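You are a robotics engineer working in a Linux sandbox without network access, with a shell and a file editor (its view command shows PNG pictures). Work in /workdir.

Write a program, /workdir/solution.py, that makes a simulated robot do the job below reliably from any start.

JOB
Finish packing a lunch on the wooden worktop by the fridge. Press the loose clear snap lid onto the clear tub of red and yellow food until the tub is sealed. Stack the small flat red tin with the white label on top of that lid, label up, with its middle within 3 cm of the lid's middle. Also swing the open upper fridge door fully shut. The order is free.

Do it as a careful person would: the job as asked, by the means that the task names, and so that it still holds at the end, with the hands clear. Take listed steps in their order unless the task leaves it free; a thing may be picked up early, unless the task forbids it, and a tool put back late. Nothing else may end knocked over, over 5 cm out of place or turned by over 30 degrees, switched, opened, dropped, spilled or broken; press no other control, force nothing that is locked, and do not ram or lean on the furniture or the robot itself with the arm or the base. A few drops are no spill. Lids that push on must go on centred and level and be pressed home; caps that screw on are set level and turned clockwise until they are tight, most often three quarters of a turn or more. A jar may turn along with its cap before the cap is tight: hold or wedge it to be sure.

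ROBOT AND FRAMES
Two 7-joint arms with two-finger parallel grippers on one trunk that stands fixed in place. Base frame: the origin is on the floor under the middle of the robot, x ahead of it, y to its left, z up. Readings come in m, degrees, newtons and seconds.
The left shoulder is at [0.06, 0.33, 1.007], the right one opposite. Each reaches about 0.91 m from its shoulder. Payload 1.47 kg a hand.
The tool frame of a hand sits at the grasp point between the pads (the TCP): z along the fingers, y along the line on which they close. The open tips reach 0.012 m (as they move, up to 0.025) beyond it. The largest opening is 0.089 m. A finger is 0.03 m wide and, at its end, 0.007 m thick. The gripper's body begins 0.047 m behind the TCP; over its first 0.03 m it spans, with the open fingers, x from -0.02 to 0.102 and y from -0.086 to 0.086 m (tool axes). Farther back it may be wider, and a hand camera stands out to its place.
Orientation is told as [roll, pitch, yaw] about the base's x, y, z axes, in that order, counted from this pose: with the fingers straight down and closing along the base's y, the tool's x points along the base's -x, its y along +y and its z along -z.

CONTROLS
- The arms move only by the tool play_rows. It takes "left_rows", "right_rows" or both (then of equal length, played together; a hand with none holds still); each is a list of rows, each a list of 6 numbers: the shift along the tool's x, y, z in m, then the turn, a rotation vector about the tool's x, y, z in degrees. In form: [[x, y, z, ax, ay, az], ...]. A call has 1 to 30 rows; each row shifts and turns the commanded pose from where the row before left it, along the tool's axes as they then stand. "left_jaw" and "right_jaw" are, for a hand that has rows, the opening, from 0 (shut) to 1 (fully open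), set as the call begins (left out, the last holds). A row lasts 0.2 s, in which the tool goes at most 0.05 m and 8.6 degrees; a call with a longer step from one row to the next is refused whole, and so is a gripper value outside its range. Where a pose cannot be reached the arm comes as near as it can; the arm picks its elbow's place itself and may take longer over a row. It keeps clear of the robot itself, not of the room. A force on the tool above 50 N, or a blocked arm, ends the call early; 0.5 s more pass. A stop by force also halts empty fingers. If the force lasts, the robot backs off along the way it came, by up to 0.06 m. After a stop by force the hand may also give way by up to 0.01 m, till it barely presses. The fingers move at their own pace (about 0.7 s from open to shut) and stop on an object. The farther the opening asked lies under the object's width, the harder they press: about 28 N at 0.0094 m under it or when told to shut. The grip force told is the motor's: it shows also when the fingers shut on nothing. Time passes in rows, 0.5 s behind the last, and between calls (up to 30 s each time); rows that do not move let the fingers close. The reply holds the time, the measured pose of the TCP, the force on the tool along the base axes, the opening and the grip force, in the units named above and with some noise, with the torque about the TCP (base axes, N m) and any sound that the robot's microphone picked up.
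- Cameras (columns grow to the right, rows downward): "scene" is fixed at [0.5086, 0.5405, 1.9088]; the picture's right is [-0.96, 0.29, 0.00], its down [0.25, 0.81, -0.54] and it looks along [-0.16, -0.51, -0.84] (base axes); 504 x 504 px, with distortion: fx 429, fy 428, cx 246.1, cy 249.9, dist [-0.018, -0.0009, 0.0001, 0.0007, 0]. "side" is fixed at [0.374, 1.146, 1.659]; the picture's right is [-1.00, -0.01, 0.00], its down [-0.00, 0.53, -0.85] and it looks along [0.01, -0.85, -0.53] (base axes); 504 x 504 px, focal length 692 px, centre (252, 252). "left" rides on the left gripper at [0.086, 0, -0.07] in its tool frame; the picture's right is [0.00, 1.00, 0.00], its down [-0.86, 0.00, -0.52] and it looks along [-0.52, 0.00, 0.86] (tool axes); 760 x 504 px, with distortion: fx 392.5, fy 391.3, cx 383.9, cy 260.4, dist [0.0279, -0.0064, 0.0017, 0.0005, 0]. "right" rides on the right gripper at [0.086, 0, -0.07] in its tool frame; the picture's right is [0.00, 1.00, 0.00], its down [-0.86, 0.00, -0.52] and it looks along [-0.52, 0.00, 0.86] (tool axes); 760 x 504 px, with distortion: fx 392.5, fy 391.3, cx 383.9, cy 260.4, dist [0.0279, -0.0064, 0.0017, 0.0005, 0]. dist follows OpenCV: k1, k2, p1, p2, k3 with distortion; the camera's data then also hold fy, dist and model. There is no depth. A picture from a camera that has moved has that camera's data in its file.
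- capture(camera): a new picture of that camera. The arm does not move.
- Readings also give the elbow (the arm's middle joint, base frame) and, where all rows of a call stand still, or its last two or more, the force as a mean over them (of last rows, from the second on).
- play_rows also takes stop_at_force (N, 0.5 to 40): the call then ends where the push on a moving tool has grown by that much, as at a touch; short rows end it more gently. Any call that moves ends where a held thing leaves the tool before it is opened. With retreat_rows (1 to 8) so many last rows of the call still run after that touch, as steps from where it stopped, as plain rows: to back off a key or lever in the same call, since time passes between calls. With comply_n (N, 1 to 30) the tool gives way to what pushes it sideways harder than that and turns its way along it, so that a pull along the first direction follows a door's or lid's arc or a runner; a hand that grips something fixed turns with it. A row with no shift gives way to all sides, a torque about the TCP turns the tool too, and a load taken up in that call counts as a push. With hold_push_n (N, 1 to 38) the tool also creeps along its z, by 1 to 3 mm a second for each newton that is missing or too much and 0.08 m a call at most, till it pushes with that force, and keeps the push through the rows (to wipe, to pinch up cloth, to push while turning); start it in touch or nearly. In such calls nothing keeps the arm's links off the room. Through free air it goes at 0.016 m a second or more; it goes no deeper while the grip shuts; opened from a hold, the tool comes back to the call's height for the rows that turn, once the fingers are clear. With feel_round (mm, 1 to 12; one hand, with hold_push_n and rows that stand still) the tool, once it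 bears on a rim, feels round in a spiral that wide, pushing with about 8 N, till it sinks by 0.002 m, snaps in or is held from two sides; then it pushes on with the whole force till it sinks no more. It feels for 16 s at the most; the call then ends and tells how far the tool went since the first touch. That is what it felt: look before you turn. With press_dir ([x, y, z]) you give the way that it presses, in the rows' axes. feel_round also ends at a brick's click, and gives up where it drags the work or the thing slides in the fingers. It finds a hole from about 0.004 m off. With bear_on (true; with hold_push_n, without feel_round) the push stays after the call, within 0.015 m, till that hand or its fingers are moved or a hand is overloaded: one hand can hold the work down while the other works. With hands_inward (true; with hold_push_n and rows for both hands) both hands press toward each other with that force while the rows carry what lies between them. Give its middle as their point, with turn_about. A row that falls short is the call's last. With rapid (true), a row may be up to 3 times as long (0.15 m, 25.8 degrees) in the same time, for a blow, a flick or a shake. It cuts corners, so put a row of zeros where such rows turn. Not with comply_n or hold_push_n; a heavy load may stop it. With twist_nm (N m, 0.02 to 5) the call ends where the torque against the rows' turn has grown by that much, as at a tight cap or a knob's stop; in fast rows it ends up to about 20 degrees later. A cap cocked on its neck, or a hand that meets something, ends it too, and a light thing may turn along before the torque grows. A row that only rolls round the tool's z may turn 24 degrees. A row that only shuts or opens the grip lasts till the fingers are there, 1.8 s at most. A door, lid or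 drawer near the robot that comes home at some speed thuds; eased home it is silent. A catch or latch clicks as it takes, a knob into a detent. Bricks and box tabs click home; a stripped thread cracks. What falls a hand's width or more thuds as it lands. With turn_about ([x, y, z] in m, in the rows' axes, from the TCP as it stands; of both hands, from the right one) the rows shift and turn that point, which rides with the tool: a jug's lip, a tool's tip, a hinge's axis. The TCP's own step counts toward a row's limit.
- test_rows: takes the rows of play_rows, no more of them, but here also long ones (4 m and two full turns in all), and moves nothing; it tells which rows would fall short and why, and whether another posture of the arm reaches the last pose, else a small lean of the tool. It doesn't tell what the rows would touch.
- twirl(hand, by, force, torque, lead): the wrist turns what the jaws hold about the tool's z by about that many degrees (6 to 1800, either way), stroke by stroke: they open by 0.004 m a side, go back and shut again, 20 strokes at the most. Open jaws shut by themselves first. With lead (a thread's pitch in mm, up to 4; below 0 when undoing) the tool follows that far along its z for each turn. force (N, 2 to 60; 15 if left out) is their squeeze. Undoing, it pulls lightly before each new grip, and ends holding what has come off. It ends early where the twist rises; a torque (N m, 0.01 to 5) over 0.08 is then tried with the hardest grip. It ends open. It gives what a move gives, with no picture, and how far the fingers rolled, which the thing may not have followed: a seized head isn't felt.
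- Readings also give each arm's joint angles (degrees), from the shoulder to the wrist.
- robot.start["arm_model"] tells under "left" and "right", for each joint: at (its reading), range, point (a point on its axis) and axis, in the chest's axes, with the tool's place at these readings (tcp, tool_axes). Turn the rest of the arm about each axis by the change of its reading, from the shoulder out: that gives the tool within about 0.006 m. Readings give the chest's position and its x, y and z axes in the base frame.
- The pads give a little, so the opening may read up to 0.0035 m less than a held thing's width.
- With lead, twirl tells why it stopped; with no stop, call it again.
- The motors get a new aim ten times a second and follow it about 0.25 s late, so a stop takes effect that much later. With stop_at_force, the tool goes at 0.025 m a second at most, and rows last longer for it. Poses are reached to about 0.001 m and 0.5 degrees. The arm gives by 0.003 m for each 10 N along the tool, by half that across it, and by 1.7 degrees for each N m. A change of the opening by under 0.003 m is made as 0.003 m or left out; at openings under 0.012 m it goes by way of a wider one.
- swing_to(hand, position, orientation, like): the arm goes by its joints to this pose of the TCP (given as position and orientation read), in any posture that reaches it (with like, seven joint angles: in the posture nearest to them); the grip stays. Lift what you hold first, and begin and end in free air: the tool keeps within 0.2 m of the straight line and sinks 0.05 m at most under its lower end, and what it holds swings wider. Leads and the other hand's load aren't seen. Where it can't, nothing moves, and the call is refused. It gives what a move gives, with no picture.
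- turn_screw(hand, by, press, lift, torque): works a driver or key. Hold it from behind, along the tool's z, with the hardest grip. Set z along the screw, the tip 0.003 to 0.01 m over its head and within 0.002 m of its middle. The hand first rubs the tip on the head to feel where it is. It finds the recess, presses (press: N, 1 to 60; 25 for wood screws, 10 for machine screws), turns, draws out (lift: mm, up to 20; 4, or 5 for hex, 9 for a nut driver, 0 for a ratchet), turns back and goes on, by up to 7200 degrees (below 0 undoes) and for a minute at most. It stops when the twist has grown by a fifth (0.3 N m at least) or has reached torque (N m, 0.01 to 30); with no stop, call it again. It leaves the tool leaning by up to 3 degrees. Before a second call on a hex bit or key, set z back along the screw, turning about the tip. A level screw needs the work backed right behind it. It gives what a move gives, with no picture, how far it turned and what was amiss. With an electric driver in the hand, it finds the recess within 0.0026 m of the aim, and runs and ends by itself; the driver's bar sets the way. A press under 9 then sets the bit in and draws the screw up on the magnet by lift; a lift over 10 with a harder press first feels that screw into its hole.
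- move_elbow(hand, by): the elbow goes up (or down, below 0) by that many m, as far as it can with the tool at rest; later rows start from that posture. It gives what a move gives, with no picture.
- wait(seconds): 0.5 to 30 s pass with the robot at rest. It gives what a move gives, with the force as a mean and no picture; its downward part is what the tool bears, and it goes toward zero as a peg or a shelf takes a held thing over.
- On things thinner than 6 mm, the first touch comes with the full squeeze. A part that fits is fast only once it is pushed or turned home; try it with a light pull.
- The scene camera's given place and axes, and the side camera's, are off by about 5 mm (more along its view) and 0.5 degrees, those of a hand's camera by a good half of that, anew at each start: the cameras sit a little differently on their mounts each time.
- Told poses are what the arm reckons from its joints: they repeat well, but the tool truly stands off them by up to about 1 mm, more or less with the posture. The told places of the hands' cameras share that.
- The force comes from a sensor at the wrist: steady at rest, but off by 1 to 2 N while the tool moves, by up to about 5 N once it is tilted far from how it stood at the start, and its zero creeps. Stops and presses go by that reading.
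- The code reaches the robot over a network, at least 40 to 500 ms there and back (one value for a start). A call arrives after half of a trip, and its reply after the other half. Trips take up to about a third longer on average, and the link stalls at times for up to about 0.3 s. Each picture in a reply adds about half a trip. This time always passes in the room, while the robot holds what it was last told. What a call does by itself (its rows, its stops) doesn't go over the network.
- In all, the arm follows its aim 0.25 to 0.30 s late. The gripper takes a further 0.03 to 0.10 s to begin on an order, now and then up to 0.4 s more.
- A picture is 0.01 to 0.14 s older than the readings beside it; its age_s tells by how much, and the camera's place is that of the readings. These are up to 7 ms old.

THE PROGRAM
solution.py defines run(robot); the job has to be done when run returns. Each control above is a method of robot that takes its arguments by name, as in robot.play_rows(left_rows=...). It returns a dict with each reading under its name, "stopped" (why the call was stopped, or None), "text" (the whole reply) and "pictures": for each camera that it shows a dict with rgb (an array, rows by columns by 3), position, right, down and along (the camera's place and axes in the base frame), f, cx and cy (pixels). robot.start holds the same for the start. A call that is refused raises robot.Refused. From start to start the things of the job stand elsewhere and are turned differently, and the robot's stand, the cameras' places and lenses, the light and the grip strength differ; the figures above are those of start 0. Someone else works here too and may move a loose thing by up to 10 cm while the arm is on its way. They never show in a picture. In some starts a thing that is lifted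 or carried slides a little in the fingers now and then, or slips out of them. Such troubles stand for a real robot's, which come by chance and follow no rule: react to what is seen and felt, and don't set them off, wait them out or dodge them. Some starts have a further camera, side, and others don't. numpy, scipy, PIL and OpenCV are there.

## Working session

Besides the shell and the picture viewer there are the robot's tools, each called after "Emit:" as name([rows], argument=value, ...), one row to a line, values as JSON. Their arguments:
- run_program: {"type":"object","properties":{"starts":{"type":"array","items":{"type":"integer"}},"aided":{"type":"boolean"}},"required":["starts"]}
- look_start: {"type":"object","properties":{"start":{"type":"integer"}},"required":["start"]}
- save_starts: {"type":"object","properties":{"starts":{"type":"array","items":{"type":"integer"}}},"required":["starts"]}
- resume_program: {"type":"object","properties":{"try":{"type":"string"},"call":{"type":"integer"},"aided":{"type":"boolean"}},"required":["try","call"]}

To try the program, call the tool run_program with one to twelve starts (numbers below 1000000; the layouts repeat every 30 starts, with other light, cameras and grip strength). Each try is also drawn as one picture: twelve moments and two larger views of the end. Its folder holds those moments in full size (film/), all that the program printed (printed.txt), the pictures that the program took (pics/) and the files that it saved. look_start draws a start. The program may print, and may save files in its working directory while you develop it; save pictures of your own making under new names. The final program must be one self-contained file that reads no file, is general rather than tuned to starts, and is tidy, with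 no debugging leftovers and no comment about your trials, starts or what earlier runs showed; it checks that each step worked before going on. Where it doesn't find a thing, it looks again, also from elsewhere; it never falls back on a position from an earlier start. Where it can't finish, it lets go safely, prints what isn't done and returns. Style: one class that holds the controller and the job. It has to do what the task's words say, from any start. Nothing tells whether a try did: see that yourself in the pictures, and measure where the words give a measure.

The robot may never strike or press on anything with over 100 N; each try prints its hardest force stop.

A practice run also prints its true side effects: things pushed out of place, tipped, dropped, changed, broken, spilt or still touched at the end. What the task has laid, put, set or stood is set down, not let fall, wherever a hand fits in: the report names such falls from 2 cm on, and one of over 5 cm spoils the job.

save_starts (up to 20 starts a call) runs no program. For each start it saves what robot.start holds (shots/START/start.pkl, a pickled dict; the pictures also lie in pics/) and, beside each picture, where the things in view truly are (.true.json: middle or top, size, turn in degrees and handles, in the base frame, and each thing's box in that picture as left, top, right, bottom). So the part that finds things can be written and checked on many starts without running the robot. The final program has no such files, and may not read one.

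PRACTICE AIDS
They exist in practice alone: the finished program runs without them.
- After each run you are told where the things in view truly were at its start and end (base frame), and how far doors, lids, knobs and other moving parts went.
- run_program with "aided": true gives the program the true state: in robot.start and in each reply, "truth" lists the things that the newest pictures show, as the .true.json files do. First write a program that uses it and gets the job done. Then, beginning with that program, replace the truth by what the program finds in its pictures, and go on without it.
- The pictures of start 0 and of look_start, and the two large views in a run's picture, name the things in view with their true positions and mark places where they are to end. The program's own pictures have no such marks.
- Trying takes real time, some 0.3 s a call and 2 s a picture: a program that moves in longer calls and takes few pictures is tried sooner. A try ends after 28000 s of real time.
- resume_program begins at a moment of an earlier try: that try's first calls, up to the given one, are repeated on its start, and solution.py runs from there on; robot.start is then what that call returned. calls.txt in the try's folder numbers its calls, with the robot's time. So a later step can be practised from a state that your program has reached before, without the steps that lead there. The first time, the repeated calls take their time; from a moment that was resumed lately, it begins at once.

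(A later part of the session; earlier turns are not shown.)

```bash
cd /workdir && cat src/e_look.py src/g_tin.py
```

```text
    # ------------------------------------------------------------- looking

    def look(self, spot, side, distance, slant):
        """A picture of a spot from the left hand, as a list: empty if no view near that one is reached.

        `side` is counted from the worktop's x axis.
        """
        self.set_jaw("left", 0)
        side += yaw_of(self.worktop)
        views = [self.viewpoint(spot, side + aside, distance + back, slant + steeper)
                 for back in (0, 0.05) for steeper in (0, -12, 12) for aside in (0, 25, -25, 50, -50)]
        return [self.capture("left")] if self.travel("left", *views) else []

    def set_worktop(self, pose):
        """Keeps the worktop's pose, with its x axis away from the robot."""
        self.worktop = pose if pose[:2, 0] @ pose[:2, 3] > 0 else pose @ turn("z", 180)

    def find_worktop(self):
        pictures = [self.prepare(camera, self.state["pictures"][camera]) for camera in ("scene", "left")]
        for _ in range(3):
            pose, score = self.search("worktop", pictures, [0.5, 0.1, WORKTOP_HEIGHT], 0.4)
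            if score > LEAST_SCORE["worktop"]:
                return self.set_worktop(pose)
            self.move({"left": [shift(-0.05, 0, 0.02) @ self.pose("left") @ turn("z", -35)]})
            pictures += [self.capture("scene"), self.capture("left")]
        raise Setback("the worktop was not found")

    def covered(self):
        """Whether the lid lies on the tub."""
        lid = self.things.get("lid")
        return lid is not None and is_level(lid) and is_high(lid)

    def note(self, **poses):
        """Keeps where things are; a covered tub goes with its lid."""
        self.things.update(poses)
        if self.covered():
            self.things["tub"] = shift(z=WORKTOP_HEIGHT - self.things["lid"][2, 3]) @ self.things["lid"]

    def find_leaning_lid(self, pictures):
        """The best pose and score for the lid with one edge on the worktop and the other on something.

        Among so many poses one fits a level lid well, too; so the score is marked down.
        """
        rough, _ = self.search("lid", pictures, self.worktop[:3, 3] + SEAT_HEIGHT / 2 * UP, 0.36, trust=0.3)
        pose, score = best_of(self.search("lid", pictures, [*rough[:2, 3], WORKTOP_HEIGHT + 0.075 * heading(tilt)[1]],
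                                          0.04, trust=0.6, tilt=turn("z", side) @ turn("y", tilt))
                              for tilt in (12, 24, 36) for side in range(0, 360, 45))
        return pose, 0.8 * score

    def find_things(self, pictures):
        """Finds the things in pictures of the whole worktop, side by side or stacked; tells whether it found all."""
        middle = self.worktop[:3, 3]
        found = {name: self.search(name, pictures, middle, 0.36) for name in ("lid", "tub", "roll", "caddy")}
        if self.lid_handled:
            on_tub = self.search("lid", pictures, middle + SEAT_HEIGHT * UP, 0.36, trust=0.6)
            found["lid"] = best_of([found["lid"], on_tub, self.find_leaning_lid(pictures)])
            if found["lid"] is on_tub:
                found["tub"] = on_tub
        found = {name: pose for name, (pose, score) in found.items() if score > LEAST_SCORE[name]}
        self.note(**found)
        sharp = {name: pose for name, pose in found.items() if name == "lid" or name == "tub" and not self.covered()}
        poses, _ = self.refine(dict(sharp, worktop=self.worktop), pictures, "left")
        self.worktop = poses.pop("worktop")
        self.note(**poses)
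        self.align_scene(poses, pictures)
        places = [(middle, 0.36)]
        if "lid" in self.things:
            places.append((apply(self.things["lid"], [0, 0, SIZE["lid"][2]]), 0.07))
        tin, score = best_of(self.search("tin", pictures, *place) for place in places)
        if score > LEAST_SCORE["tin"]:
            self.note(tin=tin)
        return len(found) == 4 and score > LEAST_SCORE["tin"]

    def align_scene(self, poses, pictures):
        """Corrects the scene camera's mount, so that it shows things where the hand's pictures do."""
        scene = self.capture("scene")
        seen, score = self.search("worktop", [scene], self.worktop[:3, 3], 0.04)
        if score > LEAST_SCORE["worktop"]:
            eye = shift(*(self.worktop - seen)[:3, 3]) @ self.camera_pose(scene)
            self.mount["scene"] = step_between(self.camera_pose(scene, np.zeros(6)), eye)
            self.refine(dict(poses, worktop=self.worktop), pictures + [scene], "scene")

    def survey(self):
        """Looks over the whole worktop, and again from elsewhere if a thing is missing."""
        if self.door_angle is not None:
            self.park("right")
        for views in SURVEY_VIEWS:
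            pictures = [picture for x, y, side, slant in views
                        for picture in self.look(apply(self.worktop, [x, y, 0]), side, 0.40, slant)]
            if pictures:
                pose, score = self.search("worktop", pictures, self.worktop[:3, 3], 0.06)
                if score > LEAST_SCORE["worktop"]:
                    self.set_worktop(pose)
                self.surveyed = self.find_things(pictures)
                if self.surveyed:
                    return

    def measure(self, *names):
        """Measures things exactly, each from close by and from two sides."""
        for sides in ((0, 240), (0, 240), (120, 300)):
            close_ups = {}
            for name in names:
                if name not in self.things:
                    raise Setback(f"the {name} was not found")
                spot = self.things[name][:3, 3] + OUTLINE[name][3] * UP
                close_ups[name] = [picture for side in sides for picture in self.look(spot, side, 0.22, 6)]
                sides = sides[::-1]
            seen = {name: self.find_again(name, close_ups[name]) for name in names}
            if any(pose is None for pose in seen.values()):
                break
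            if all(seen[name] is self.things[name] for name in names):
                seen, confirmed = self.refine(seen, sum(close_ups.values(), []), "left")
                if min(confirmed.values()) > 0.5:
                    return self.note(**seen)
            self.note(**seen)
        raise Setback(f"the {' or the '.join(names)} could not be measured")

    def find_again(self, name, pictures, within=0.012):
        """A thing's pose as pictures show it: the noted one itself if they agree with it, None if they show none."""
        was = self.things[name]
        pose, score = self.search(name, pictures, was[:3, 3], 0.12, trust=0.3 if name == "tin" else 0.6)
        if (score > 0.1 and np.linalg.norm(pose[:2, 3] - was[:2, 3]) < within
                and abs(wrap(yaw_of(pose) - yaw_of(was), 180)) < 8):
            return was
        return pose if score > LEAST_SCORE[name] else None

    def expect(self, name, pictures, within=0.012):
        """Makes sure, just before a thing is touched, that it has not been moved."""
        if self.find_again(name, pictures, within) is not self.things[name] and self.doubt(name):
            raise Setback(f"the {name} is no longer where it was")

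    def doubt(self, name):
        """Whether to heed a sign that a thing has gone: not if it was measured again right there after the last."""
        was, self.doubted[name] = self.doubted.get(name), self.things[name]
        return was is None or np.linalg.norm(was[:2, 3] - self.things[name][:2, 3]) > 0.006

    # ------------------------------------------------------------ the door

    def see_door(self, views):
        """The angle at which the door's pale lower edge stands out from the dark floor; None if it is at most ajar."""
        angles = np.arange(AJAR, 80, 0.5)
        points = [[(DOOR_WIDTH - back, -0.035, DOOR_BOTTOM + height) for back in np.linspace(0.02, 0.14, 10)]
                  for height in (0.033, 0.011, -0.011, -0.033)]
        points = np.array([apply(self.door_frame(angle), points) for angle in angles])
        spot = apply(self.door_frame(25), [DOOR_WIDTH, 0, DOOR_BOTTOM + 0.06])
        for picture in (picture for view in views for picture in self.look(spot, *view)):
            light = self.sample(picture, picture["log"].mean(2), points)
            contrast = np.nan_to_num(light[:, :2].min(1) - light[:, 2:].max(1))
            contrast = np.clip(contrast, -0.5, 0.8).mean(1)
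            if contrast.max() > 0.15:
                return float(angles[contrast > 0.8 * contrast.max()].mean())
        return None

    def door_path(self, angles):
        """The right hand's poses with its fingertips on the door's outer face at these angles."""
        ways = list(itertools.product((48, 58, 38), (175, 160, 190), (0, 180)))
        holds = [tool_pose([0, 0, 0, *(lean * heading(side)), side + camera]) @ shift(z=-tip_reach(0) - 0.006)
                 for lean, side, camera in ways]
        level = turn("z", yaw_of(self.worktop))
        spots = [shift(*apply(self.door_frame(angle), [0.535, DOOR_FACE, 0.24])) @ level for angle in angles]
        paths = np.array(spots)[None] @ np.array(holds)[:, None]
        postures, able = self.postures("right", paths)
        for path, body in zip(paths[able], self.body("right", postures[able], 0)[:, :, :-FINGER_SPHERES]):
            if min(self.room_gap(spheres, [block(self.door_frame(angle), spans) for spans in DOOR])
                   for spheres, angle in zip(body, angles)) > 0.005:
                return list(path)
        raise Setback("the door's outer face is out of reach")

    def shut_door(self):
        self.door_angle = self.see_door(DOOR_VIEWS) or AJAR
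        path = self.door_path(np.r_[np.linspace(self.door_angle + 5, 5, 10), -1.5])
        self.set_jaw("right", 0)
        if not self.travel("right", path[0]):
            raise Setback("no way leads round the door")
        self.heard = ""
        self.move({"right": path[1:-1]}, stride=0.015)
        for force in (10, 25, 40):
            self.move({"right": path[-1:]}, stride=0.004, stop_at_force=force)
            if "click" in self.heard:
                break
        tip = apply(np.linalg.inv(self.door_frame(0)) @ self.pose("right"), [0, 0, tip_reach(0)])
        home = "click" in self.heard or tip[1] < DOOR_FACE + 0.012
        self.move({"right": [path[-2], path[-3]]}, stride=0.02)
        self.door_angle = 0.0
        self.park("right")
        if not home or self.see_door(DOOR_VIEWS[:1]):
            raise Setback("the door did not stay shut")

    def park(self, *hands):
        """Takes hands to places before their shoulders, out of each other's way."""
        for hand in hands:
            x, y, _ = self.arms[hand]["point"][1]
            self.travel(hand, *[tool_pose([x + ahead, y + aside * LID_SIDE[hand], 1.17, 0, 0, side])
                                for ahead, aside in ((0.3, 0), (0.3, 0.1), (0.25, -0.1)) for side in (90, 270)])

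    # ------------------------------------------------------------- the tin

    @staticmethod
    def astride_tin(quarter, lean):
        """A hand's pose with its fingers low on two sides of the tin, counted from the tin's foot."""
        width = SIZE["tin"][1 - quarter % 2]
        pose = turn("z", 90 * quarter) @ tool_pose([0, 0, 0, lean, 0, 0])
        pads = apply(pose, [0, 0, tip_reach(width) - 0.01])
        return shift(-pads[0], -pads[1], 0.004 - apply(pose, fingertips(width))[:, 2].min()) @ pose

    def plan_tin(self):
        """The best hand and hold for taking the tin onto the lid."""
        tin = self.things["tin"]
        middle = apply(self.things["lid"], [0, 0, SIZE["lid"][2]])
        boxes = self.obstacles(without=("worktop", "tin"))
        leans, spins = (0, 12, -12, 24, -24, 36, -36), (0, 30, -30, 60, -60)
        carries = [[raised(tin), tin @ shift(z=0.02), tin, raised(tin)] + between(raised(tin), raised(end), 5) + [end]
                   for end in (flat(*middle, yaw_of(tin) + spin) for spin in spins)]
        best, best_merit = None, -np.inf
        for hand, quarter in itertools.product(HANDS, range(4)):
            width = SIZE["tin"][1 - quarter % 2]
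            holds = np.array([self.astride_tin(quarter, lean) for lean in leans])
            paths = np.concatenate(np.array(carries)[None] @ holds[:, None, None])
            postures, able = self.postures(hand, paths)
            body = self.body(hand, postures, width + TIN_PLAY)
            gap = np.min([self.room_gap(body[:, :-1], boxes).min(1),
                          self.own_gap(hand, body).min(1) + 0.01,
                          self.room_gap(body[:, :, :-FINGER_SPHERES], self.obstacles()).min(1)], axis=0)
            effort = np.add.outer(1.5e-4 * np.abs(leans), 1e-5 * np.abs(spins)).ravel()
            effort += 0.002 * (quarter % 2) + 0.003 * (hand == "right")
            merit = np.where(able & (gap > -0.004), np.minimum(gap, 0.012) - effort, -np.inf)
            if merit.max() > best_merit:
                lean, spin = divmod(merit.argmax(), len(spins))
                best = dict(hand=hand, width=width, hold=holds[lean], yaw=yaw_of(tin) + spins[spin])
                best_merit = merit.max()
        if best is None:
            raise Setback("no way was found to take the tin")
        return best

    def holds_tin(self, plan):
        return abs(self.state[plan["hand"] + "_opening"] - plan["width"]) < 0.005

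    def take_tin(self, plan):
        hand, tin = plan["hand"], self.things["tin"]
        self.park(HANDS[hand == "left"])
        self.set_jaw(hand, plan["width"] + TIN_PLAY)
        if not self.travel(hand, raised(tin) @ plan["hold"]):
            raise Setback(f"the {hand} hand cannot get to the tin")
        self.expect("tin", [self.capture(hand)], within=0.006)
        self.move({hand: [tin @ shift(z=0.035) @ plan["hold"]]}, stride=0.015)
        if self.move({hand: [tin @ plan["hold"]]}, stride=0.005, stop_at_force=5):
            raise Setback("the fingers met something beside the tin")
        self.move({hand: [self.pose(hand)]}, jaws={hand: plan["width"] - 0.012}, rest=5)
        if not self.holds_tin(plan):
            raise Setback("the tin was not caught")

    def bring_tin_over(self, plan, place):
        """Raises the held tin and carries it level until it hangs over a place."""
        hand = plan["hand"]
        lifted = raised(self.pose(hand) @ np.linalg.inv(plan["hold"]))
        for poses in ([lifted], between(lifted, raised(place), 5)):
            stopped = self.move({hand: [pose @ plan["hold"] for pose in poses]}, stride=0.015)
            if stopped or not self.holds_tin(plan):
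                raise Setback("the tin slipped out")

    def carry_tin(self, plan):
        """Takes the held tin over the lid's middle, following the lid if it is moved; or back, if the lid is lost."""
        for _ in range(3):
            place = flat(*apply(self.things["lid"], [0, 0, SIZE["lid"][2]]), plan["yaw"])
            self.bring_tin_over(plan, place)
            lid = self.find_again("lid", self.glance(plan["hand"]), within=0.016)
            if lid is self.things["lid"] or lid is None and not self.doubt("lid"):
                return place
            if lid is None:
                break
            self.note(lid=lid)
        self.bring_tin_over(plan, self.things["tin"])
        raise Setback("the tub is no longer where it was")

    def release_tin(self, plan):
        """Sets the tin down, if it is still held, opens the hand and raises it."""
        hand = plan["hand"]
        if self.holds_tin(plan):
            self.lower(hand, 0, (self.pose(hand) @ np.linalg.inv(plan["hold"]))[2, 3] - WORKTOP_HEIGHT + 0.003)
        self.set_jaw(hand, plan["width"] + TIN_PLAY)
        self.move({hand: [shift(z=0.06) @ self.pose(hand)]}, stride=0.012)

    def tin_stacked(self):
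        lid, tin = self.things["lid"], self.things["tin"]
        return tin[2, 3] > lid[2, 3] and np.linalg.norm(tin[:2, 3] - lid[:2, 3]) < 0.02

    def stack_tin(self):
        if not self.covered():
            raise Setback("the sealed tub was not found")
        self.measure("lid", "tin")
        if not self.tin_stacked():
            plan = self.plan_tin()
            try:
                self.take_tin(plan)
                self.note(tin=self.carry_tin(plan))
            finally:
                self.release_tin(plan)
            self.park("right")
        self.measure("tin", "lid")
        if not self.tin_stacked():
            raise Setback("the tin is not in the lid's middle")

    # ------------------------------------------------------------- the job

    def attempt(self, task, step, tries):
        """Runs a step until it works, looking everything over again after each setback."""
        for left in reversed(range(tries)):
            try:
                if self.worktop is None:
                    self.find_worktop()
                if not self.surveyed:
                    self.survey()
                step()
                return True
            except (Setback, self.robot.Refused) as trouble:
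                self.surveyed = False
                print(f"{'Setback' if left else 'NOT DONE'} ({task}): {trouble}")
        return False

    def run(self):
        self.attempt("shut the fridge door", self.shut_door, 3)
        if self.attempt("seal the tub", self.seal_tub, 7):
            self.attempt("stack the tin", self.stack_tin, 5)
        else:
            print("NOT DONE (stack the tin): the tub is not sealed")
        self.attempt("take the hands clear", lambda: self.park(*HANDS), 2)


def run(robot):
    LunchPacker(robot).run()
```

```bash
cd /workdir && cat src/f_lid.py
```

```text
    # ------------------------------------------------------------- the lid

    @staticmethod
    def beside_lid(hand, lean, camera):
        """A hand's pose with its fingertips on the middle of the lid's side, counted from there."""
        pose = tool_pose([0, 0, 0, *lean, camera])
        tips = apply(pose, fingertips(LID_JAWS[hand]))
        rise = 0.002 - tips[:, 2].min()
        low = tips[tips[:, 2] + rise < 0.008]
        outward = LID_SIDE[hand] * low[:, 0]
        touch = low[outward < outward.min() + 0.0005].mean(0)
        return shift(-touch[0], -touch[1], rise) @ pose

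    def rate_carry(self, start, end, half, ways=LID_WAYS):
        """The best hold for taking the lid from one pose to another, and its merit.

        The poses' x axes point from the right hand to the left, `half` away.
        """
        carry = [raised(start), start, start, raised(start), *between(raised(start), raised(end), 8), end, end, raised(end)]
        apart = np.zeros(len(carry))
        apart[[0, 1, -2, -1]] = 0.007
        things = self.obstacles(without=("worktop", "lid", "tub"))
        tub = self.obstacles(only="tub")
        beside_tub = [not is_high(pose) for pose in carry]
        choices = {}
        for hand in HANDS:
            holds = np.array([self.beside_lid(hand, *way) for way in ways[hand]])
            sides = np.array([pose @ shift(LID_SIDE[hand] * (half + gap)) for pose, gap in zip(carry, apart)])
            paths = sides[None] @ holds[:, None]
            postures, able = self.postures(hand, paths)
            if not able.any():
                return None, -np.inf
            body = self.body(hand, postures[able], LID_JAWS[hand])
            gap = np.min([self.room_gap(body, things), self.own_gap(hand, body) + 0.01,
                          np.where(beside_tub, self.room_gap(body, tub), 1),
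                          self.room_gap(body[:, :, :-FINGER_SPHERES], self.obstacles(only="worktop"))], axis=0).min(1)
            usable = list(itertools.compress(ways[hand], able))
            effort = np.abs([lean for lean, _ in usable]) @ ([8e-4, 0] if hand == "left" else [0.5e-4, 2e-4])
            choices[hand] = usable, holds[able], body, gap, effort
        (*_, body_l, gap_l, effort_l), (*_, body_r, gap_r, effort_r) = choices.values()
        gap = np.minimum(self.body_gap(body_l[:, None], body_r[None]).min(2) + 0.008, np.minimum.outer(gap_l, gap_r))
        merit = np.where(gap > 0, np.minimum(gap, 0.015) - np.add.outer(effort_l, effort_r), -np.inf)
        best = dict(zip(HANDS, np.unravel_index(merit.argmax(), merit.shape)))
        plan = dict(start=start, at=start, end=end, half=half,
                    ways={hand: [choices[hand][0][best[hand]]] for hand in HANDS},
                    holds={hand: choices[hand][1][best[hand]] for hand in HANDS})
        return plan, merit.max()

    def plan_carry(self, lid, end):
        """The best way to carry the lid between two poses, by its ends or by its sides."""
        best = None, -np.inf
        for quarter, flip in itertools.product(range(4), (0, 180)):
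            first, last = lid @ turn("z", 90 * quarter), end @ turn("z", 90 * quarter + flip)
            if all(abs(wrap(yaw_of(pose) - 70)) < 100 for pose in (first, last)):
                plan, merit = self.rate_carry(first, last, SIZE["lid"][quarter % 2] / 2)
                merit -= 2e-5 * abs(wrap(yaw_of(last) - yaw_of(first)))
                best = best_of([best, (plan, merit)])
        return best

    def crowding(self, lid):
        """How many spots of the lid, lying at a pose, would be off the worktop or close to another thing."""
        spots = apply(lid, np.mgrid[-0.085:0.085:7j, -0.057:0.057:5j, 0.005:0.005:1j].reshape(3, -1).T)
        spheres = np.insert(spots, 3, 0.02, axis=1)[:, None]
        return np.sum(~self.over_worktop(spots) | (self.room_gap(spheres, self.obstacles(without=("worktop", "lid")), 0) < 0))

    def plan_stopover(self):
        """The best carry to a free place nearby from which the tub is well within reach, and its merit."""
        lid, seat = self.things["lid"], self.things["tub"] @ shift(z=SEAT_HEIGHT)
        places = [self.worktop @ flat(*numbers)
                  for numbers in self.random.uniform([-0.13, -0.2, 0, 0], [0.1, 0.24, 0, 180], (1000, 4))]
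        places = sorted(itertools.filterfalse(self.crowding, places), key=lambda place: np.linalg.norm(place[:2, 3] - lid[:2, 3]))
        best = None, -np.inf
        for place in places[:60]:
            plan, merit = self.plan_carry(lid, place)
            if merit > best[1]:
                best = best_of([best, (plan, min(merit, self.plan_carry(place, seat)[1]))])
            if best[1] > 0.007:
                break
        return best

    def place_to_put_back(self, plan):
        """The free place nearest to the held lid's start at which the hands can set it down."""
        for offset in itertools.starmap(shift, NEARBY):
            if not self.crowding(offset @ self.things["lid"]):
                if self.rate_carry(plan["at"], offset @ plan["start"], plan["half"], plan["ways"])[1] > -0.005:
                    return offset @ plan["start"]
        return plan["start"]

    def plan_slide(self):
        """The shortest slide to a free place where both hands can take the lid."""
        lid = self.things["lid"]
        for offset in itertools.starmap(shift, NEARBY[1:]):
            way = between(lid, offset @ lid, 5)
            if (not self.crowding(way[-1]) and max(map(self.crowding, way)) <= self.crowding(lid)
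                    and self.plan_carry(way[-1], way[-1])[1] > 0):
                return offset
        raise Setback("no way was found to get at the lid")

    def lid_hands(self, plan, poses, apart=0.0):
        """Both hands' poses for the lid's poses."""
        return {hand: [pose @ shift(LID_SIDE[hand] * (plan["half"] + apart)) @ plan["holds"][hand] for pose in poses]
                for hand in HANDS}

    def squeeze(self):
        """How hard the hands press toward each other."""
        line = self.pose("left")[:3, 3] - self.pose("right")[:3, 3]
        return (self.force("left") - self.force("right")) @ line / np.linalg.norm(line) / 2

    def move_lid(self, plan, goal, squeeze=SQUEEZE, stride=0.012):
        """Takes the held lid a short way, making up what the squeeze lacks and turning the fork to bear evenly."""
        poses = between(plan["at"], goal, 2)
        due = {hand: pose for hand, (pose,) in self.lid_hands(plan, [plan["at"]]).items()}
        errors = {hand: (self.pose(hand) - due[hand])[:3, 3] @ plan["at"][:3, 0] for hand in HANDS}
        slack = errors["right"] - errors["left"]
        if abs(slack) > 0.006 or self.squeeze() - plan["idle"] < 1.5:
            raise Setback("the lid slipped out")
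        roll = step_between(due["left"], self.pose("left"))[5] - TWIST_GIVE * self.state["left_wrist_torque"][2]
        paths = self.lid_hands(plan, poses, GIVE * (self.squeeze() - plan["idle"] - squeeze))
        paths["left"] = [pose @ turn("z", roll) for pose in paths["left"]]
        paths["right"] = [shift(*(slack * lid[:3, 0])) @ pose for lid, pose in zip(poses, paths["right"])]
        if self.move(paths, stride=stride, rest=2):
            raise Setback("the lid met something on its way")
        plan["at"] = goal

    def take_lid(self, plan):
        """Brings the fingertips down on both sides of the lid and squeezes it between them."""
        start = plan["start"]
        self.move(self.lid_hands(plan, [start @ shift(z=0.02)], 0.007), stride=0.02)
        stopped = self.move(self.lid_hands(plan, [start], 0.007), stride=0.005, stop_at_force=5)
        if stopped and is_high(start):      # the tub's rim stands out beside a lid that lies askew
            plan["holds"] = {hand: shift(z=0.0035 * (hand in stopped)) @ hold for hand, hold in plan["holds"].items()}
            stopped = self.move(self.lid_hands(plan, [start], 0.007), stride=0.005, stop_at_force=5)
        if stopped:
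            raise Setback("the fingers met something beside the lid")
        plan["idle"] = self.squeeze()
        self.move(self.lid_hands(plan, [start], 0.002), stride=0.003)
        still = [[0.0] * 6] * 10
        self.call("play_rows", left_rows=still, right_rows=still, hands_inward=True, hold_push_n=SQUEEZE)
        self.call("wait", seconds=0.5)
        # The fork's fingers tell where the lid now lies along the line of the squeeze.
        pushed = (np.linalg.inv(start) @ self.pose("left"))[0, 3] - plan["holds"]["left"][0, 3] - plan["half"]
        span = (np.linalg.inv(start) @ (self.pose("left") - self.pose("right")))[0, 3]
        span -= (plan["holds"]["left"] - plan["holds"]["right"])[0, 3]
        if self.squeeze() - plan["idle"] < SQUEEZE / 2 or abs(span - 2 * plan["half"]) > 0.007:
            raise Setback("the lid was not caught between the hands")
        plan["start"] = plan["at"] = start @ shift(pushed)
        plan["holds"] = {hand: np.linalg.inv(plan["at"] @ shift(LID_SIDE[hand] * plan["half"])) @ self.pose(hand)
                         for hand in HANDS}

    def bring_lid_over(self, plan, place):
        """Raises the held lid, carries it level and lowers it to just above a place.

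        The squeeze is eased on the way down, so that the lid will not spring aside when it is let go.
        """
        lifted, over = raised(plan["at"]), raised(place)
        count = max(np.linalg.norm(over[:2, 3] - lifted[:2, 3]) / 0.04, abs(wrap(yaw_of(over) - yaw_of(lifted))) / 9)
        for pose in between(plan["at"], lifted, 2) + between(lifted, over, int(count) + 1):
            self.move_lid(plan, pose)
        for height, share in ((0.022, 0.7), (0.009, 0.5)):
            self.move_lid(plan, shift(z=height) @ place, share * SQUEEZE, stride=0.008)

    def release_lid(self, plan):
        """Takes any weight off the lid, parts the hands and raises them."""
        for _ in range(4):
            if max(self.force(hand)[2] for hand in HANDS) < 3:
                break
            self.move({hand: [shift(z=0.0015) @ self.pose(hand)] for hand in HANDS}, rest=2)
        line = np.r_[heading(yaw_of(plan["at"])), 0]
        apart = 0.006 + GIVE * max(self.squeeze(), 0)
        self.move({hand: [shift(*(LID_SIDE[hand] * apart * line)) @ self.pose(hand)] for hand in HANDS}, stride=0.003)
        self.move({hand: [shift(z=0.05) @ self.pose(hand)] for hand in HANDS}, stride=0.015)

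    def tub_below(self, pictures):
        """Whether pictures show the tub right under the lid; if not, its place is noted."""
        moved = self.food_shift(pictures)
        if not moved.any() or not self.doubt("tub"):
            return True
        self.things["tub"] = shift(*moved) @ self.things["tub"]
        return False

    def carry_lid(self, plan):
        """Carries out a plan; if the tub has gone from under the lid, the lid is put back."""
        self.park("right")
        for hand, (ready,) in self.lid_hands(plan, [raised(plan["start"])], 0.007).items():
            self.set_jaw(hand, LID_JAWS[hand])
            if not self.travel(hand, ready):
                raise Setback(f"the {hand} hand cannot get to the lid")
        self.expect("lid", self.glance(*HANDS))
        self.lid_handled = True
        try:
            self.take_lid(plan)
            end = plan["end"]
            self.bring_lid_over(plan, end)
            if is_high(end) and not self.tub_below(self.glance(*HANDS)):
                end = self.place_to_put_back(plan)
                self.bring_lid_over(plan, end)
            self.move_lid(plan, shift(z=0.004 if is_high(end) else 0.001) @ end, SQUEEZE / 2, stride=0.004)
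            self.note(lid=end @ turn("z", 90 * (plan["half"] < SIZE["lid"][0] / 2)))
        finally:
            self.release_lid(plan)
        self.park("right")

    def point_at(self, spot, sides):
        """Holds the shut left hand upright, its fingertips 0.05 over a spot and its camera on one of these sides."""
        self.set_jaw("left", 0)
        if not self.travel("left", *[tool_pose([*(spot + (tip_reach(0) + 0.05) * UP), 0, 0, side]) for side in sides]):
            raise Setback("the left hand cannot get over the lid")

    def point_at_lid(self):
        lid = self.things["lid"]
        self.point_at(apply(lid, [0, 0, SIZE["lid"][2]]), yaw_of(lid) + np.array([0, 180, 90, 270]))

    def slide_lid(self):
        """Drags a lid that the hands cannot get at to a free place."""
        slide = self.plan_slide()
        self.point_at_lid()
        if self.lower("left", 0.035, 0.025):
            self.move({"left": [self.pose("left")] * 6 + [slide @ self.pose("left")]}, stride=0.003, hold_push_n=3)

    def topple_lid(self):
        """Pushes a leaning lid off what bears it, by its high edge, the fingertips passing just over that thing."""
        lid = self.things["lid"]
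        side = np.degrees(np.arctan2(lid[1, 2], lid[0, 2]))
        downhill = np.r_[heading(side), 0]
        reach = np.abs(downhill @ lid[:3, :2]) @ SIZE["lid"][:2] / 2 + 0.02
        way = np.linspace(lid[:3, 3] - reach * downhill, lid[:3, 3] + 0.01 * downhill, 10)
        way[:, 2] = WORKTOP_HEIGHT
        height = max(SIZE[name][2] if self.room_gap(np.insert(way, 3, 0.02, axis=1), self.obstacles(only=name), 0) < 0
                     else SIZE["lid"][2] for name in self.things)
        self.point_at(way[0] + (height + 0.003) * UP, (side + 90, side - 90))
        if not self.lower("left", 0, 0.05):
            self.move({"left": [shift(*(way[-1] - way[0])) @ self.pose("left")]}, stride=0.004, stop_at_force=6)

    def felt_lid_level(self):
        """How high the lid's lower edge is, while the left fingertips lie on the lid."""
        return self.pose("left")[2, 3] - tip_reach(0) - SIZE["lid"][2]

    def rub_lid(self):
        """Slides the lid round under the fingertips, ever wider, until it has sunk into its seat."""
        middle = self.pose("left")
        radii = (0, 0.0025, 0.004, 0.0055, 0.007, 0.0085, 0.01)
        for inner, outer in zip(radii, radii[1:]):
            middle[2, 3] = self.pose("left")[2, 3]
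            lap = [shift(*(radius * heading(30 * k))) @ middle for k, radius in enumerate(np.linspace(inner, outer, 13))]
            self.move({"left": lap[1:]}, hold_push_n=3, rest=2)
            if self.felt_lid_level() < WORKTOP_HEIGHT + SEAT_HEIGHT + 0.0005:
                return

    def push_lid(self, idle):
        """Pushes ever harder till the lid snaps, giving way to sideways forces, then eases off the same way."""
        pushed = np.zeros(3)
        for _ in range(16):
            force = self.force("left") - idle
            if "snap" in self.heard or force[2] > PRESS - 1:
                break
            step = GIVE * np.r_[0.75 * force[:2], -1.1 * min(PRESS - force[2], 9)]
            pushed += step
            if self.move({"left": [shift(*step) @ self.pose("left")]}, rest=2):
                break
        self.move({"left": [shift(*-pushed) @ self.pose("left")]}, stride=0.004)

    def aim_at_lid(self):
        """Holds the left fingertips over the lid's middle; tells whether the lid lies fair on the tub."""
        self.measure("lid")
        self.point_at_lid()
        pictures = self.glance("left")
        self.expect("lid", pictures)
        return self.tub_below(pictures)

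    def press_lid(self):
        """Seats the lid on the tub's rim and presses it home; tells whether it snapped on."""
        idle, self.heard = self.force("left"), ""
        touched = self.lower("left", 0.035, 0.025)
        if touched:
            self.rub_lid()
            self.things["lid"][2, 3] = self.felt_lid_level() + 0.0005
            self.push_lid(idle)
        self.move({"left": [shift(z=0.05) @ self.pose("left")]}, stride=0.01)
        if not touched:
            raise Setback("the lid was not under the finger")
        return "snap" in self.heard

    def plan_to_tub(self):
        """The next carry for the lid: onto the tub, or to a better place first; None if there is none."""
        self.measure("lid", "tub")
        plan, merit = self.plan_carry(self.things["lid"], self.things["tub"] @ shift(z=SEAT_HEIGHT))
        if merit < 0:
            plan, merit = best_of([(plan, merit), self.plan_stopover()])
        return plan if merit > -np.inf else None

    def put_lid_on(self):
        for _ in range(6):
            if self.covered():
                return
            if "lid" in self.things and not is_level(self.things["lid"]):
                self.topple_lid()
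            elif plan := self.plan_to_tub():
                self.carry_lid(plan)
                continue
            else:
                self.slide_lid()
            self.move({"left": [shift(z=0.08) @ self.pose("left")]}, stride=0.015)
            self.survey()
        if not self.covered():
            raise Setback("the lid did not get onto the tub")

    def seal_tub(self):
        """Lays the lid on and presses it home; a lid that lies askew is taken off for another try."""
        if self.covered():      # the tub has not been measured since, so any sign counts
            self.doubted.pop("tub", None)
        self.put_lid_on()
        if self.aim_at_lid():
            if self.press_lid():
                return
            self.measure("lid")
        plan, merit = self.plan_stopover()
        if merit > -np.inf:
            self.carry_lid(plan)
        raise Setback("the lid did not go on")
```

```bash
cd /workdir && cat dev/t2.py dev/t33.py dev/data.py dev/w5.py dev/spy.py build.sh dev/ev.sh dev/lg.sh dev/ed.py; ls shots | tr '\n' ' '; ls runs | tail -30 | tr '\n' ' '
```

```text
import sys,time; sys.path.insert(0,'dev')
from data import *
from cam import truth
G={}; exec(src(),G); globals().update({k:v for k,v in G.items() if k[0]!='_'})
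np.set_printoptions(precision=3,suppress=True,linewidth=200)
TN={'lid':'lid','tub':'food tub','tin':'tea tin','roll':'bin bag roll','caddy':'caddy lid'}
def err(p,t,per=180): return '%5.1f %5.1f %5.1f'%(*(1000*(p[:2,3]-t['centre'][:2])),wrap(yaw_of(p)-t['yaw'],per))
if __name__=='__main__':
  for st in range(0,40,int(sys.argv[1])):
    class R: start=pickle.load(open(f'shots/{st}/start.pkl','rb'))
    s=LunchPacker(R); T=truth(st); piv=T['fridge door']['pivot']; W=flat(piv[0],piv[1],.9,45)@shift(-HINGE[0],-HINGE[1])
    pics=[s.prepare(c,p) for c,p in R.start['pictures'].items() if c in sys.argv[2]]; t=time.time()
    p,sc=s.search_worktop(pics)
    d=np.linalg.inv(W)@p
    print(st,'%.2f'%sc,d[:2,3],'%.1f'%wrap(yaw_of(d),180))
from t20 import *
class RB:
    pass
for f in sorted(sum([glob.glob('runs/'+a+'/data.pkl') for a in sys.argv[2:]],[])):
  run=f.split('/')[1]
  s,pics=load(G,run,lambda p:'survey>look' in p['tag'])
  groups=[]
  for p in pics:
    if groups and p['n']-groups[-1][-1]['n']<5 and len(groups[-1])<4: groups[-1].append(p)
    else: groups.append([p])
  s.align_scene=lambda *a:None
  for g in groups[:int(sys.argv[1])]:
    at(s,g[-1]); T=g[-1]['truth']; s.lid_handled=g[0]['n']>20 or run[:3]=='034'; t0=time.time(); L=[]
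    old=LunchPacker.search
    def sr(name,*a,**k):
        v=old(s,name,*a,**k); L.append((name,v[1])); return v
    s.search=sr
    ok=s.find_things(g); sc=lambda n:[v for k,v in L if k==n]
    print(run,g[0]['n'],len(g),ok,*['%s %s'%(n,err(s.things[n],T[TN[n]])) for n in ('lid','tub','tin') if n in s.things],'z%.3f tilt %.0f/%d'%(s.things['lid'][2,3],np.degrees(np.arccos(min(1,s.things['lid'][2,2]))),T['lid']['tilt']),'tin',np.round(sc('tin'),2),'lid',np.round(sc('lid')[:3],2),'%.2f'%max(sc('lid')[3:]+[0]),'%.0fs'%(time.time()-t0),sep=' ',flush=True)
import pickle,glob,numpy as np,cv2,sys
sys.path.insert(0,'/workdir/dev')
from mont import mont
from scipy.spatial.transform import Rotation
def loadall(pat='runs/017_start*'):
    D={}
    for f in glob.glob(pat+'/data.pkl'): D[int(f.split('start')[1].split('/')[0])]=pickle.load(open(f,'rb'))
    return dict(sorted(D.items()))
def src(*parts):
    return ''.join(open(f).read() for f in sorted(glob.glob('/workdir/src/*.py')))
def packer(G,d):
    class R: start=d['start']
    s=G['LunchPacker'](R); T=d['truth']; piv=T['fridge door']['pivot']
    s.worktop=G['flat'](piv[0],piv[1],.9,45)@G['shift'](-G['HINGE'][0],-G['HINGE'][1]); pics=[]
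    for p in d['log']:
        for h in ('left','right'): s.state[h+'_joint angles']=p['joints'][h]; s.state[h+'_opening']=p['opening'][h]
        pics.append(s.prepare(p['camera'],p))
    return s,pics
def load(G,run,want=lambda p:True):
    d=pickle.load(open(f'/workdir/runs/{run}/data.pkl','rb'))
    class R: start=d['start']
    s=G['LunchPacker'](R); pics=[]
    for p in d['log']:
        if not want(p): continue
        p=dict(p); p['rgb']=cv2.imdecode(p['rgb'],1)
        for h in ('left','right'): s.state[h+'_joint angles']=p['joints'][h]; s.state[h+'_opening']=p['opening'][h]
        for h in ('left','right'):
            s.state[h+'_grasp_force']=p['grip'][h] if 'grip' in p else 20*(p['tag'].endswith('stack_tin>capture') and h=='left')
            s.state[h+'_position']=p['tool'][h][:3,3]; s.state[h+'_orientation']=Rotation.from_matrix(p['tool'][h][:3,:3]@np.diag([-1.,1,-1])).as_euler('xyz',degrees=True)
        s.mount=dict(p['mount']); pics.append(s.prepare(p['camera'],p))
    return s,pics
def at(s,p):
    s.mount=dict(p['mount']); s.worktop=p['worktop']; s.things=dict(p['things'])
def run(robot):
    r,s=spy(robot); t0=time.time()
    old=s.plan_tin
    def pt():
        q=old(); r.note('   # tin plan',q['hand'],q['width'],tool_numbers(q['hold'])[3:].round()); return q
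    s.plan_tin=pt
    try: s.run()
    finally:
        r.note('END real %.0f s'%(time.time()-t0))
        pickle.dump(dict(start=dict(robot.start),log=r.log,truth=r.T),open('data.pkl','wb'))


import pickle,time,traceback
class Spy:
    def __init__(s,robot): s.r=robot; s.start=robot.start; s.Refused=robot.Refused; s.log=[]; s.T={t['name']:t for t in robot.start.get('truth') or []}; s.f=open('log.txt','w'); s.n=0; s.p=None
    def note(s,*a): print(*a,file=s.f,flush=True)
    def __getattr__(s,k):
        def f(**a):
            import sys
            who='>'.join(x.name for x in traceback.extract_stack()[:-1] if x.name not in ('call','run','f','<module>','<listcomp>','wrapped') and x.filename==traceback.extract_stack()[-1].filename)
            s.n+=1
            try: o=getattr(s.r,k)(**a)
            except s.Refused as e: s.note(s.n,who,k,'REFUSED',e); raise
            for t in o.get('truth') or []: s.T[t['name']]=t
            if k=='capture':
                c=a['camera']; p=dict(o['pictures'][c]); p['rgb']=cv2.imencode('.png',p['rgb'])[1]
                p.update(camera=c,tag=who,n=s.n,joints={h:s.p.joints(h) for h in HANDS},opening={h:s.p.state[h+'_opening'] for h in HANDS},grip={h:s.p.state[h+'_grasp_force'] for h in HANDS},tool={h:s.p.pose(h) for h in HANDS},truth=dict(s.T),things=dict(s.p.things),worktop=s.p.worktop,mount=dict(s.p.mount)); s.log.append(p)
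                s.note(s.n,who,c,*['%s %s %s t%s %s'%(n,t['centre'],t.get('yaw'),t.get('tilt'),t.get('foot_top_z')) for n,t in s.T.items() if n in ('lid','food tub','tea tin')])
            else:
                hs=[h for h in HANDS if h+'_rows' in a or a.get('hand')==h or k=='wait']
                s.note(s.n,'t%.0f'%o['t'],who,k,{x:y for x,y in a.items() if x in('stop_at_force','hold_push_n')} or '',*['%s %s F%s o%.4f'%(h[0],o[h+'_position'],o[h+'_contact_force'],o[h+'_opening']) for h in hs],o['stopped'] or '',o.get('heard') or '', ('dq %.0f'%np.abs(np.array(o[a['hand']+'_joint angles'])-a['like']).max()) if k=='swing_to' else '')
            return o
        return f
def spy(robot):
    np.set_printoptions(precision=4,suppress=True,linewidth=200)
    r=Spy(robot); s=LunchPacker(r); r.p=s
    def wrapf(name,show):
        old=getattr(s,name)
        def wrapped(*a,**k):
            v=old(*a,**k); r.note('   #',name,show(a,v)); return v
        setattr(s,name,wrapped)
    wrapf('search',lambda a,v:'%s %s %.1f score %.2f'%(a[0],v[0][:3,3],yaw_of(v[0]),v[1]))
    wrapf('refine',lambda a,v:' '.join('%s %s %.1f c%.2f'%(n,p[:3,3],yaw_of(p),v[1][n]) for n,p in v[0].items()))
    wrapf('see_door',lambda a,v:v)
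    old=s.carry_lid
    def wrapped(p): r.note('   # plan half',p['half'],'psi %.0f>%.0f'%(yaw_of(p['start']),yaw_of(p['end'])),p['end'][:3,3],*[tool_numbers(p['holds'][h])[3:].round() for h in HANDS]); return old(p)
    s.carry_lid=wrapped
    return r,s
TN={'lid':'lid','tub':'food tub','tin':'tea tin','roll':'bin bag roll','caddy':'caddy lid'}
def from_truth(r,s):
    s.capture('scene'); T=r.T; piv=T['fridge door']['pivot']
    s.worktop=flat(piv[0],piv[1],.9,45)@shift(-HINGE[0],-HINGE[1]); s.door_angle=T['fridge door']['now']
    s.things={n:flat(*T[TN[n]]['centre'][:2],T[TN[n]]['foot_top_z'][0] if n=='lid' else .9,T[TN[n]]['yaw']) for n in TN if TN[n] in T}
#!/bin/sh
cd /workdir; (cat src/*.py | sed '/^def run(robot):/,$d'; cat dev/spy.py dev/${1:-w5}.py) > solution.py; python -m py_compile solution.py
#!/bin/sh
# ev.sh run : one line per event, with the truth whenever it has changed
python - $1 <<'P'
import sys,re
last=None; lastop=None
for l in open('/workdir/runs/%s/log.txt'%sys.argv[1]):
    l=l.rstrip(); w=l.split()
    if not w: continue
    if l.startswith('   #'):
        if w[1] in('plan','DROP'): print(l[:110])
        continue
    m=re.search(r'food tub (\[.*?\]) (\S+) t(\d+).* lid (\[.*?\]) (\S+) t(\d+)',l)
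    if m:
        k=m.groups()
        if k!=last and 'tub_below' not in l: print('      %s tub %s %s lid %s %s t%s'%(w[0],k[0][:-8]+']',k[1],k[3],k[4],k[5]))
        last=k
    op=re.findall(r'survey|take_lid|release_lid|topple_lid|slide_lid|rub_lid|push_lid|take_tin|release_tin|shut_door',l)
    if op and op[-1]!=lastop and 'swing' not in l: lastop=op[-1]; print(w[0],lastop,end=' ')
    if 'snap' in l: print('SNAP',end=' ')
print()
P
#!/bin/sh
# lg.sh run from to : compact log without swings
awk -v a=$2 -v b=$3 '{ if ($1 ~ /^[0-9]+$/) n=$1; if (n>=a && n<=b) print }' /workdir/runs/$1/log.txt | grep -v 'swing_to  *[lr] .*o0.[0-9]*   dq' | sed 's/attempt>//; s/seal_tub>//; s/stack_tin>//; s/carry_lid>//; s/>move play_rows//; s/food tub/tub/; s/tea tin/tin/; s/ \[0.9, 0.9[0-9]*\]//g; s/, /,/g; s/stopped in row/STOP/; s/>capture//; s/: the force on the tool changed.*//' | cut -c1-${4:-170}
def sub(p,old,new):
    s=open(p).read(); assert s.count(old)==1,(p,old,s.count(old)); open(p,'w').write(s.replace(old,new))
def cut(p,a,b,new):
    s=open(p).read(); i=s.index(a); j=s.index(b,i); open(p,'w').write(s[:i]+new+s[j:])
0 1 10 11 12 13 14 15 16 17 18 19 2 20 21 22 23 24 25 26 27 28 29 3 30 31 32 33 34 35 36 37 38 39 4 5 6 7 8 9 046_start180 046_start181 046_start182 046_start183 046_start184 046_start185 046_start186 046_start187 046_start188 046_start189 046_start190 046_start191 047_start121 047_start123 047_start135 047_start184 047_start185 047_start191 048_start173 048_start182 048_start184 048_start185 048_start191 048_start20 048_start213 048_start214 048_start215 048_start221 048_start225 048_start233 
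```

Emit:
save_starts(starts=[200,201,202,203,204,205,206,207,208,209,210,211,212,213,214,215,216,217,218,219])

```text
shots/200: start.pkl, pics/000_scene.true.json, pics/000_right.true.json, pics/000_left.true.json, pics/000_side.true.json
shots/201: start.pkl, pics/000_scene.true.json, pics/000_right.true.json, pics/000_left.true.json, pics/000_side.true.json
shots/202: start.pkl, pics/000_scene.true.json, pics/000_right.true.json, pics/000_left.true.json, pics/000_side.true.json
shots/203: start.pkl, pics/000_scene.true.json, pics/000_right.true.json, pics/000_left.true.json, pics/000_side.true.json
shots/204: start.pkl, pics/000_scene.true.json, pics/000_right.true.json, pics/000_left.true.json, pics/000_side.true.json
shots/205: start.pkl, pics/000_scene.true.json, pics/000_right.true.json, pics/000_left.true.json, pics/000_side.true.json
shots/206: start.pkl, pics/000_scene.true.json, pics/000_right.true.json, pics/000_left.true.json, pics/000_side.true.json
shots/207: start.pkl, pics/000_scene.true.json, pics/000_right.true.json, pics/000_left.true.json, pics/000_side.true.json
shots/208: start.pkl, pics/000_scene.true.json, pics/000_right.true.json, pics/000_left.true.json, pics/000_side.true.json
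shots/209: start.pkl, pics/000_scene.true.json, pics/000_right.true.json, pics/000_left.true.json, pics/000_side.true.json
shots/210: start.pkl, pics/000_scene.true.json, pics/000_right.true.json, pics/000_left.true.json, pics/000_side.true.json
shots/211: start.pkl, pics/000_scene.true.json, pics/000_right.true.json, pics/000_left.true.json, pics/000_side.true.json
shots/212: start.pkl, pics/000_scene.true.json, pics/000_right.true.json, pics/000_left.true.json, pics/000_side.true.json
shots/213: start.pkl, pics/000_scene.true.json, pics/000_right.true.json, pics/000_left.true.json, pics/000_side.true.json
shots/214: start.pkl, pics/000_scene.true.json, pics/000_right.true.json, pics/000_left.true.json, pics/000_side.true.json
shots/215: start.pkl, pics/000_scene.true.json, pics/000_right.true.json, pics/000_left.true.json, pics/000_side.true.json
shots/216: start.pkl, pics/000_scene.true.json, pics/000_right.true.json, pics/000_left.true.json, pics/000_side.true.json
shots/217: start.pkl, pics/000_scene.true.json, pics/000_right.true.json, pics/000_left.true.json, pics/000_side.true.json
shots/218: start.pkl, pics/000_scene.true.json, pics/000_right.true.json, pics/000_left.true.json, pics/000_side.true.json
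shots/219: start.pkl, pics/000_scene.true.json, pics/000_right.true.json, pics/000_left.true.json, pics/000_side.true.json
```

Emit:
save_starts(starts=[220,221,222,223,224,225,226,227,228,229,230,231,232,233,234,235,236,237,238,239])

```text
shots/220: start.pkl, pics/000_scene.true.json, pics/000_right.true.json, pics/000_left.true.json, pics/000_side.true.json
shots/221: start.pkl, pics/000_scene.true.json, pics/000_right.true.json, pics/000_left.true.json, pics/000_side.true.json
shots/222: start.pkl, pics/000_scene.true.json, pics/000_right.true.json, pics/000_left.true.json, pics/000_side.true.json
shots/223: start.pkl, pics/000_scene.true.json, pics/000_right.true.json, pics/000_left.true.json, pics/000_side.true.json
shots/224: start.pkl, pics/000_scene.true.json, pics/000_right.true.json, pics/000_left.true.json, pics/000_side.true.json
shots/225: start.pkl, pics/000_scene.true.json, pics/000_right.true.json, pics/000_left.true.json, pics/000_side.true.json
shots/226: start.pkl, pics/000_scene.true.json, pics/000_right.true.json, pics/000_left.true.json, pics/000_side.true.json
shots/227: start.pkl, pics/000_scene.true.json, pics/000_right.true.json, pics/000_left.true.json, pics/000_side.true.json
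shots/228: start.pkl, pics/000_scene.true.json, pics/000_right.true.json, pics/000_left.true.json, pics/000_side.true.json
shots/229: start.pkl, pics/000_scene.true.json, pics/000_right.true.json, pics/000_left.true.json, pics/000_side.true.json
shots/230: start.pkl, pics/000_scene.true.json, pics/000_right.true.json, pics/000_left.true.json, pics/000_side.true.json
shots/231: start.pkl, pics/000_scene.true.json, pics/000_right.true.json, pics/000_left.true.json, pics/000_side.true.json
shots/232: start.pkl, pics/000_scene.true.json, pics/000_right.true.json, pics/000_left.true.json, pics/000_side.true.json
shots/233: start.pkl, pics/000_scene.true.json, pics/000_right.true.json, pics/000_left.true.json, pics/000_side.true.json
shots/234: start.pkl, pics/000_scene.true.json, pics/000_right.true.json, pics/000_left.true.json, pics/000_side.true.json
shots/235: start.pkl, pics/000_scene.true.json, pics/000_right.true.json, pics/000_left.true.json, pics/000_side.true.json
shots/236: start.pkl, pics/000_scene.true.json, pics/000_right.true.json, pics/000_left.true.json, pics/000_side.true.json
shots/237: start.pkl, pics/000_scene.true.json, pics/000_right.true.json, pics/000_left.true.json, pics/000_side.true.json
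shots/238: start.pkl, pics/000_scene.true.json, pics/000_right.true.json, pics/000_left.true.json, pics/000_side.true.json
shots/239: start.pkl, pics/000_scene.true.json, pics/000_right.true.json, pics/000_left.true.json, pics/000_side.true.json
```

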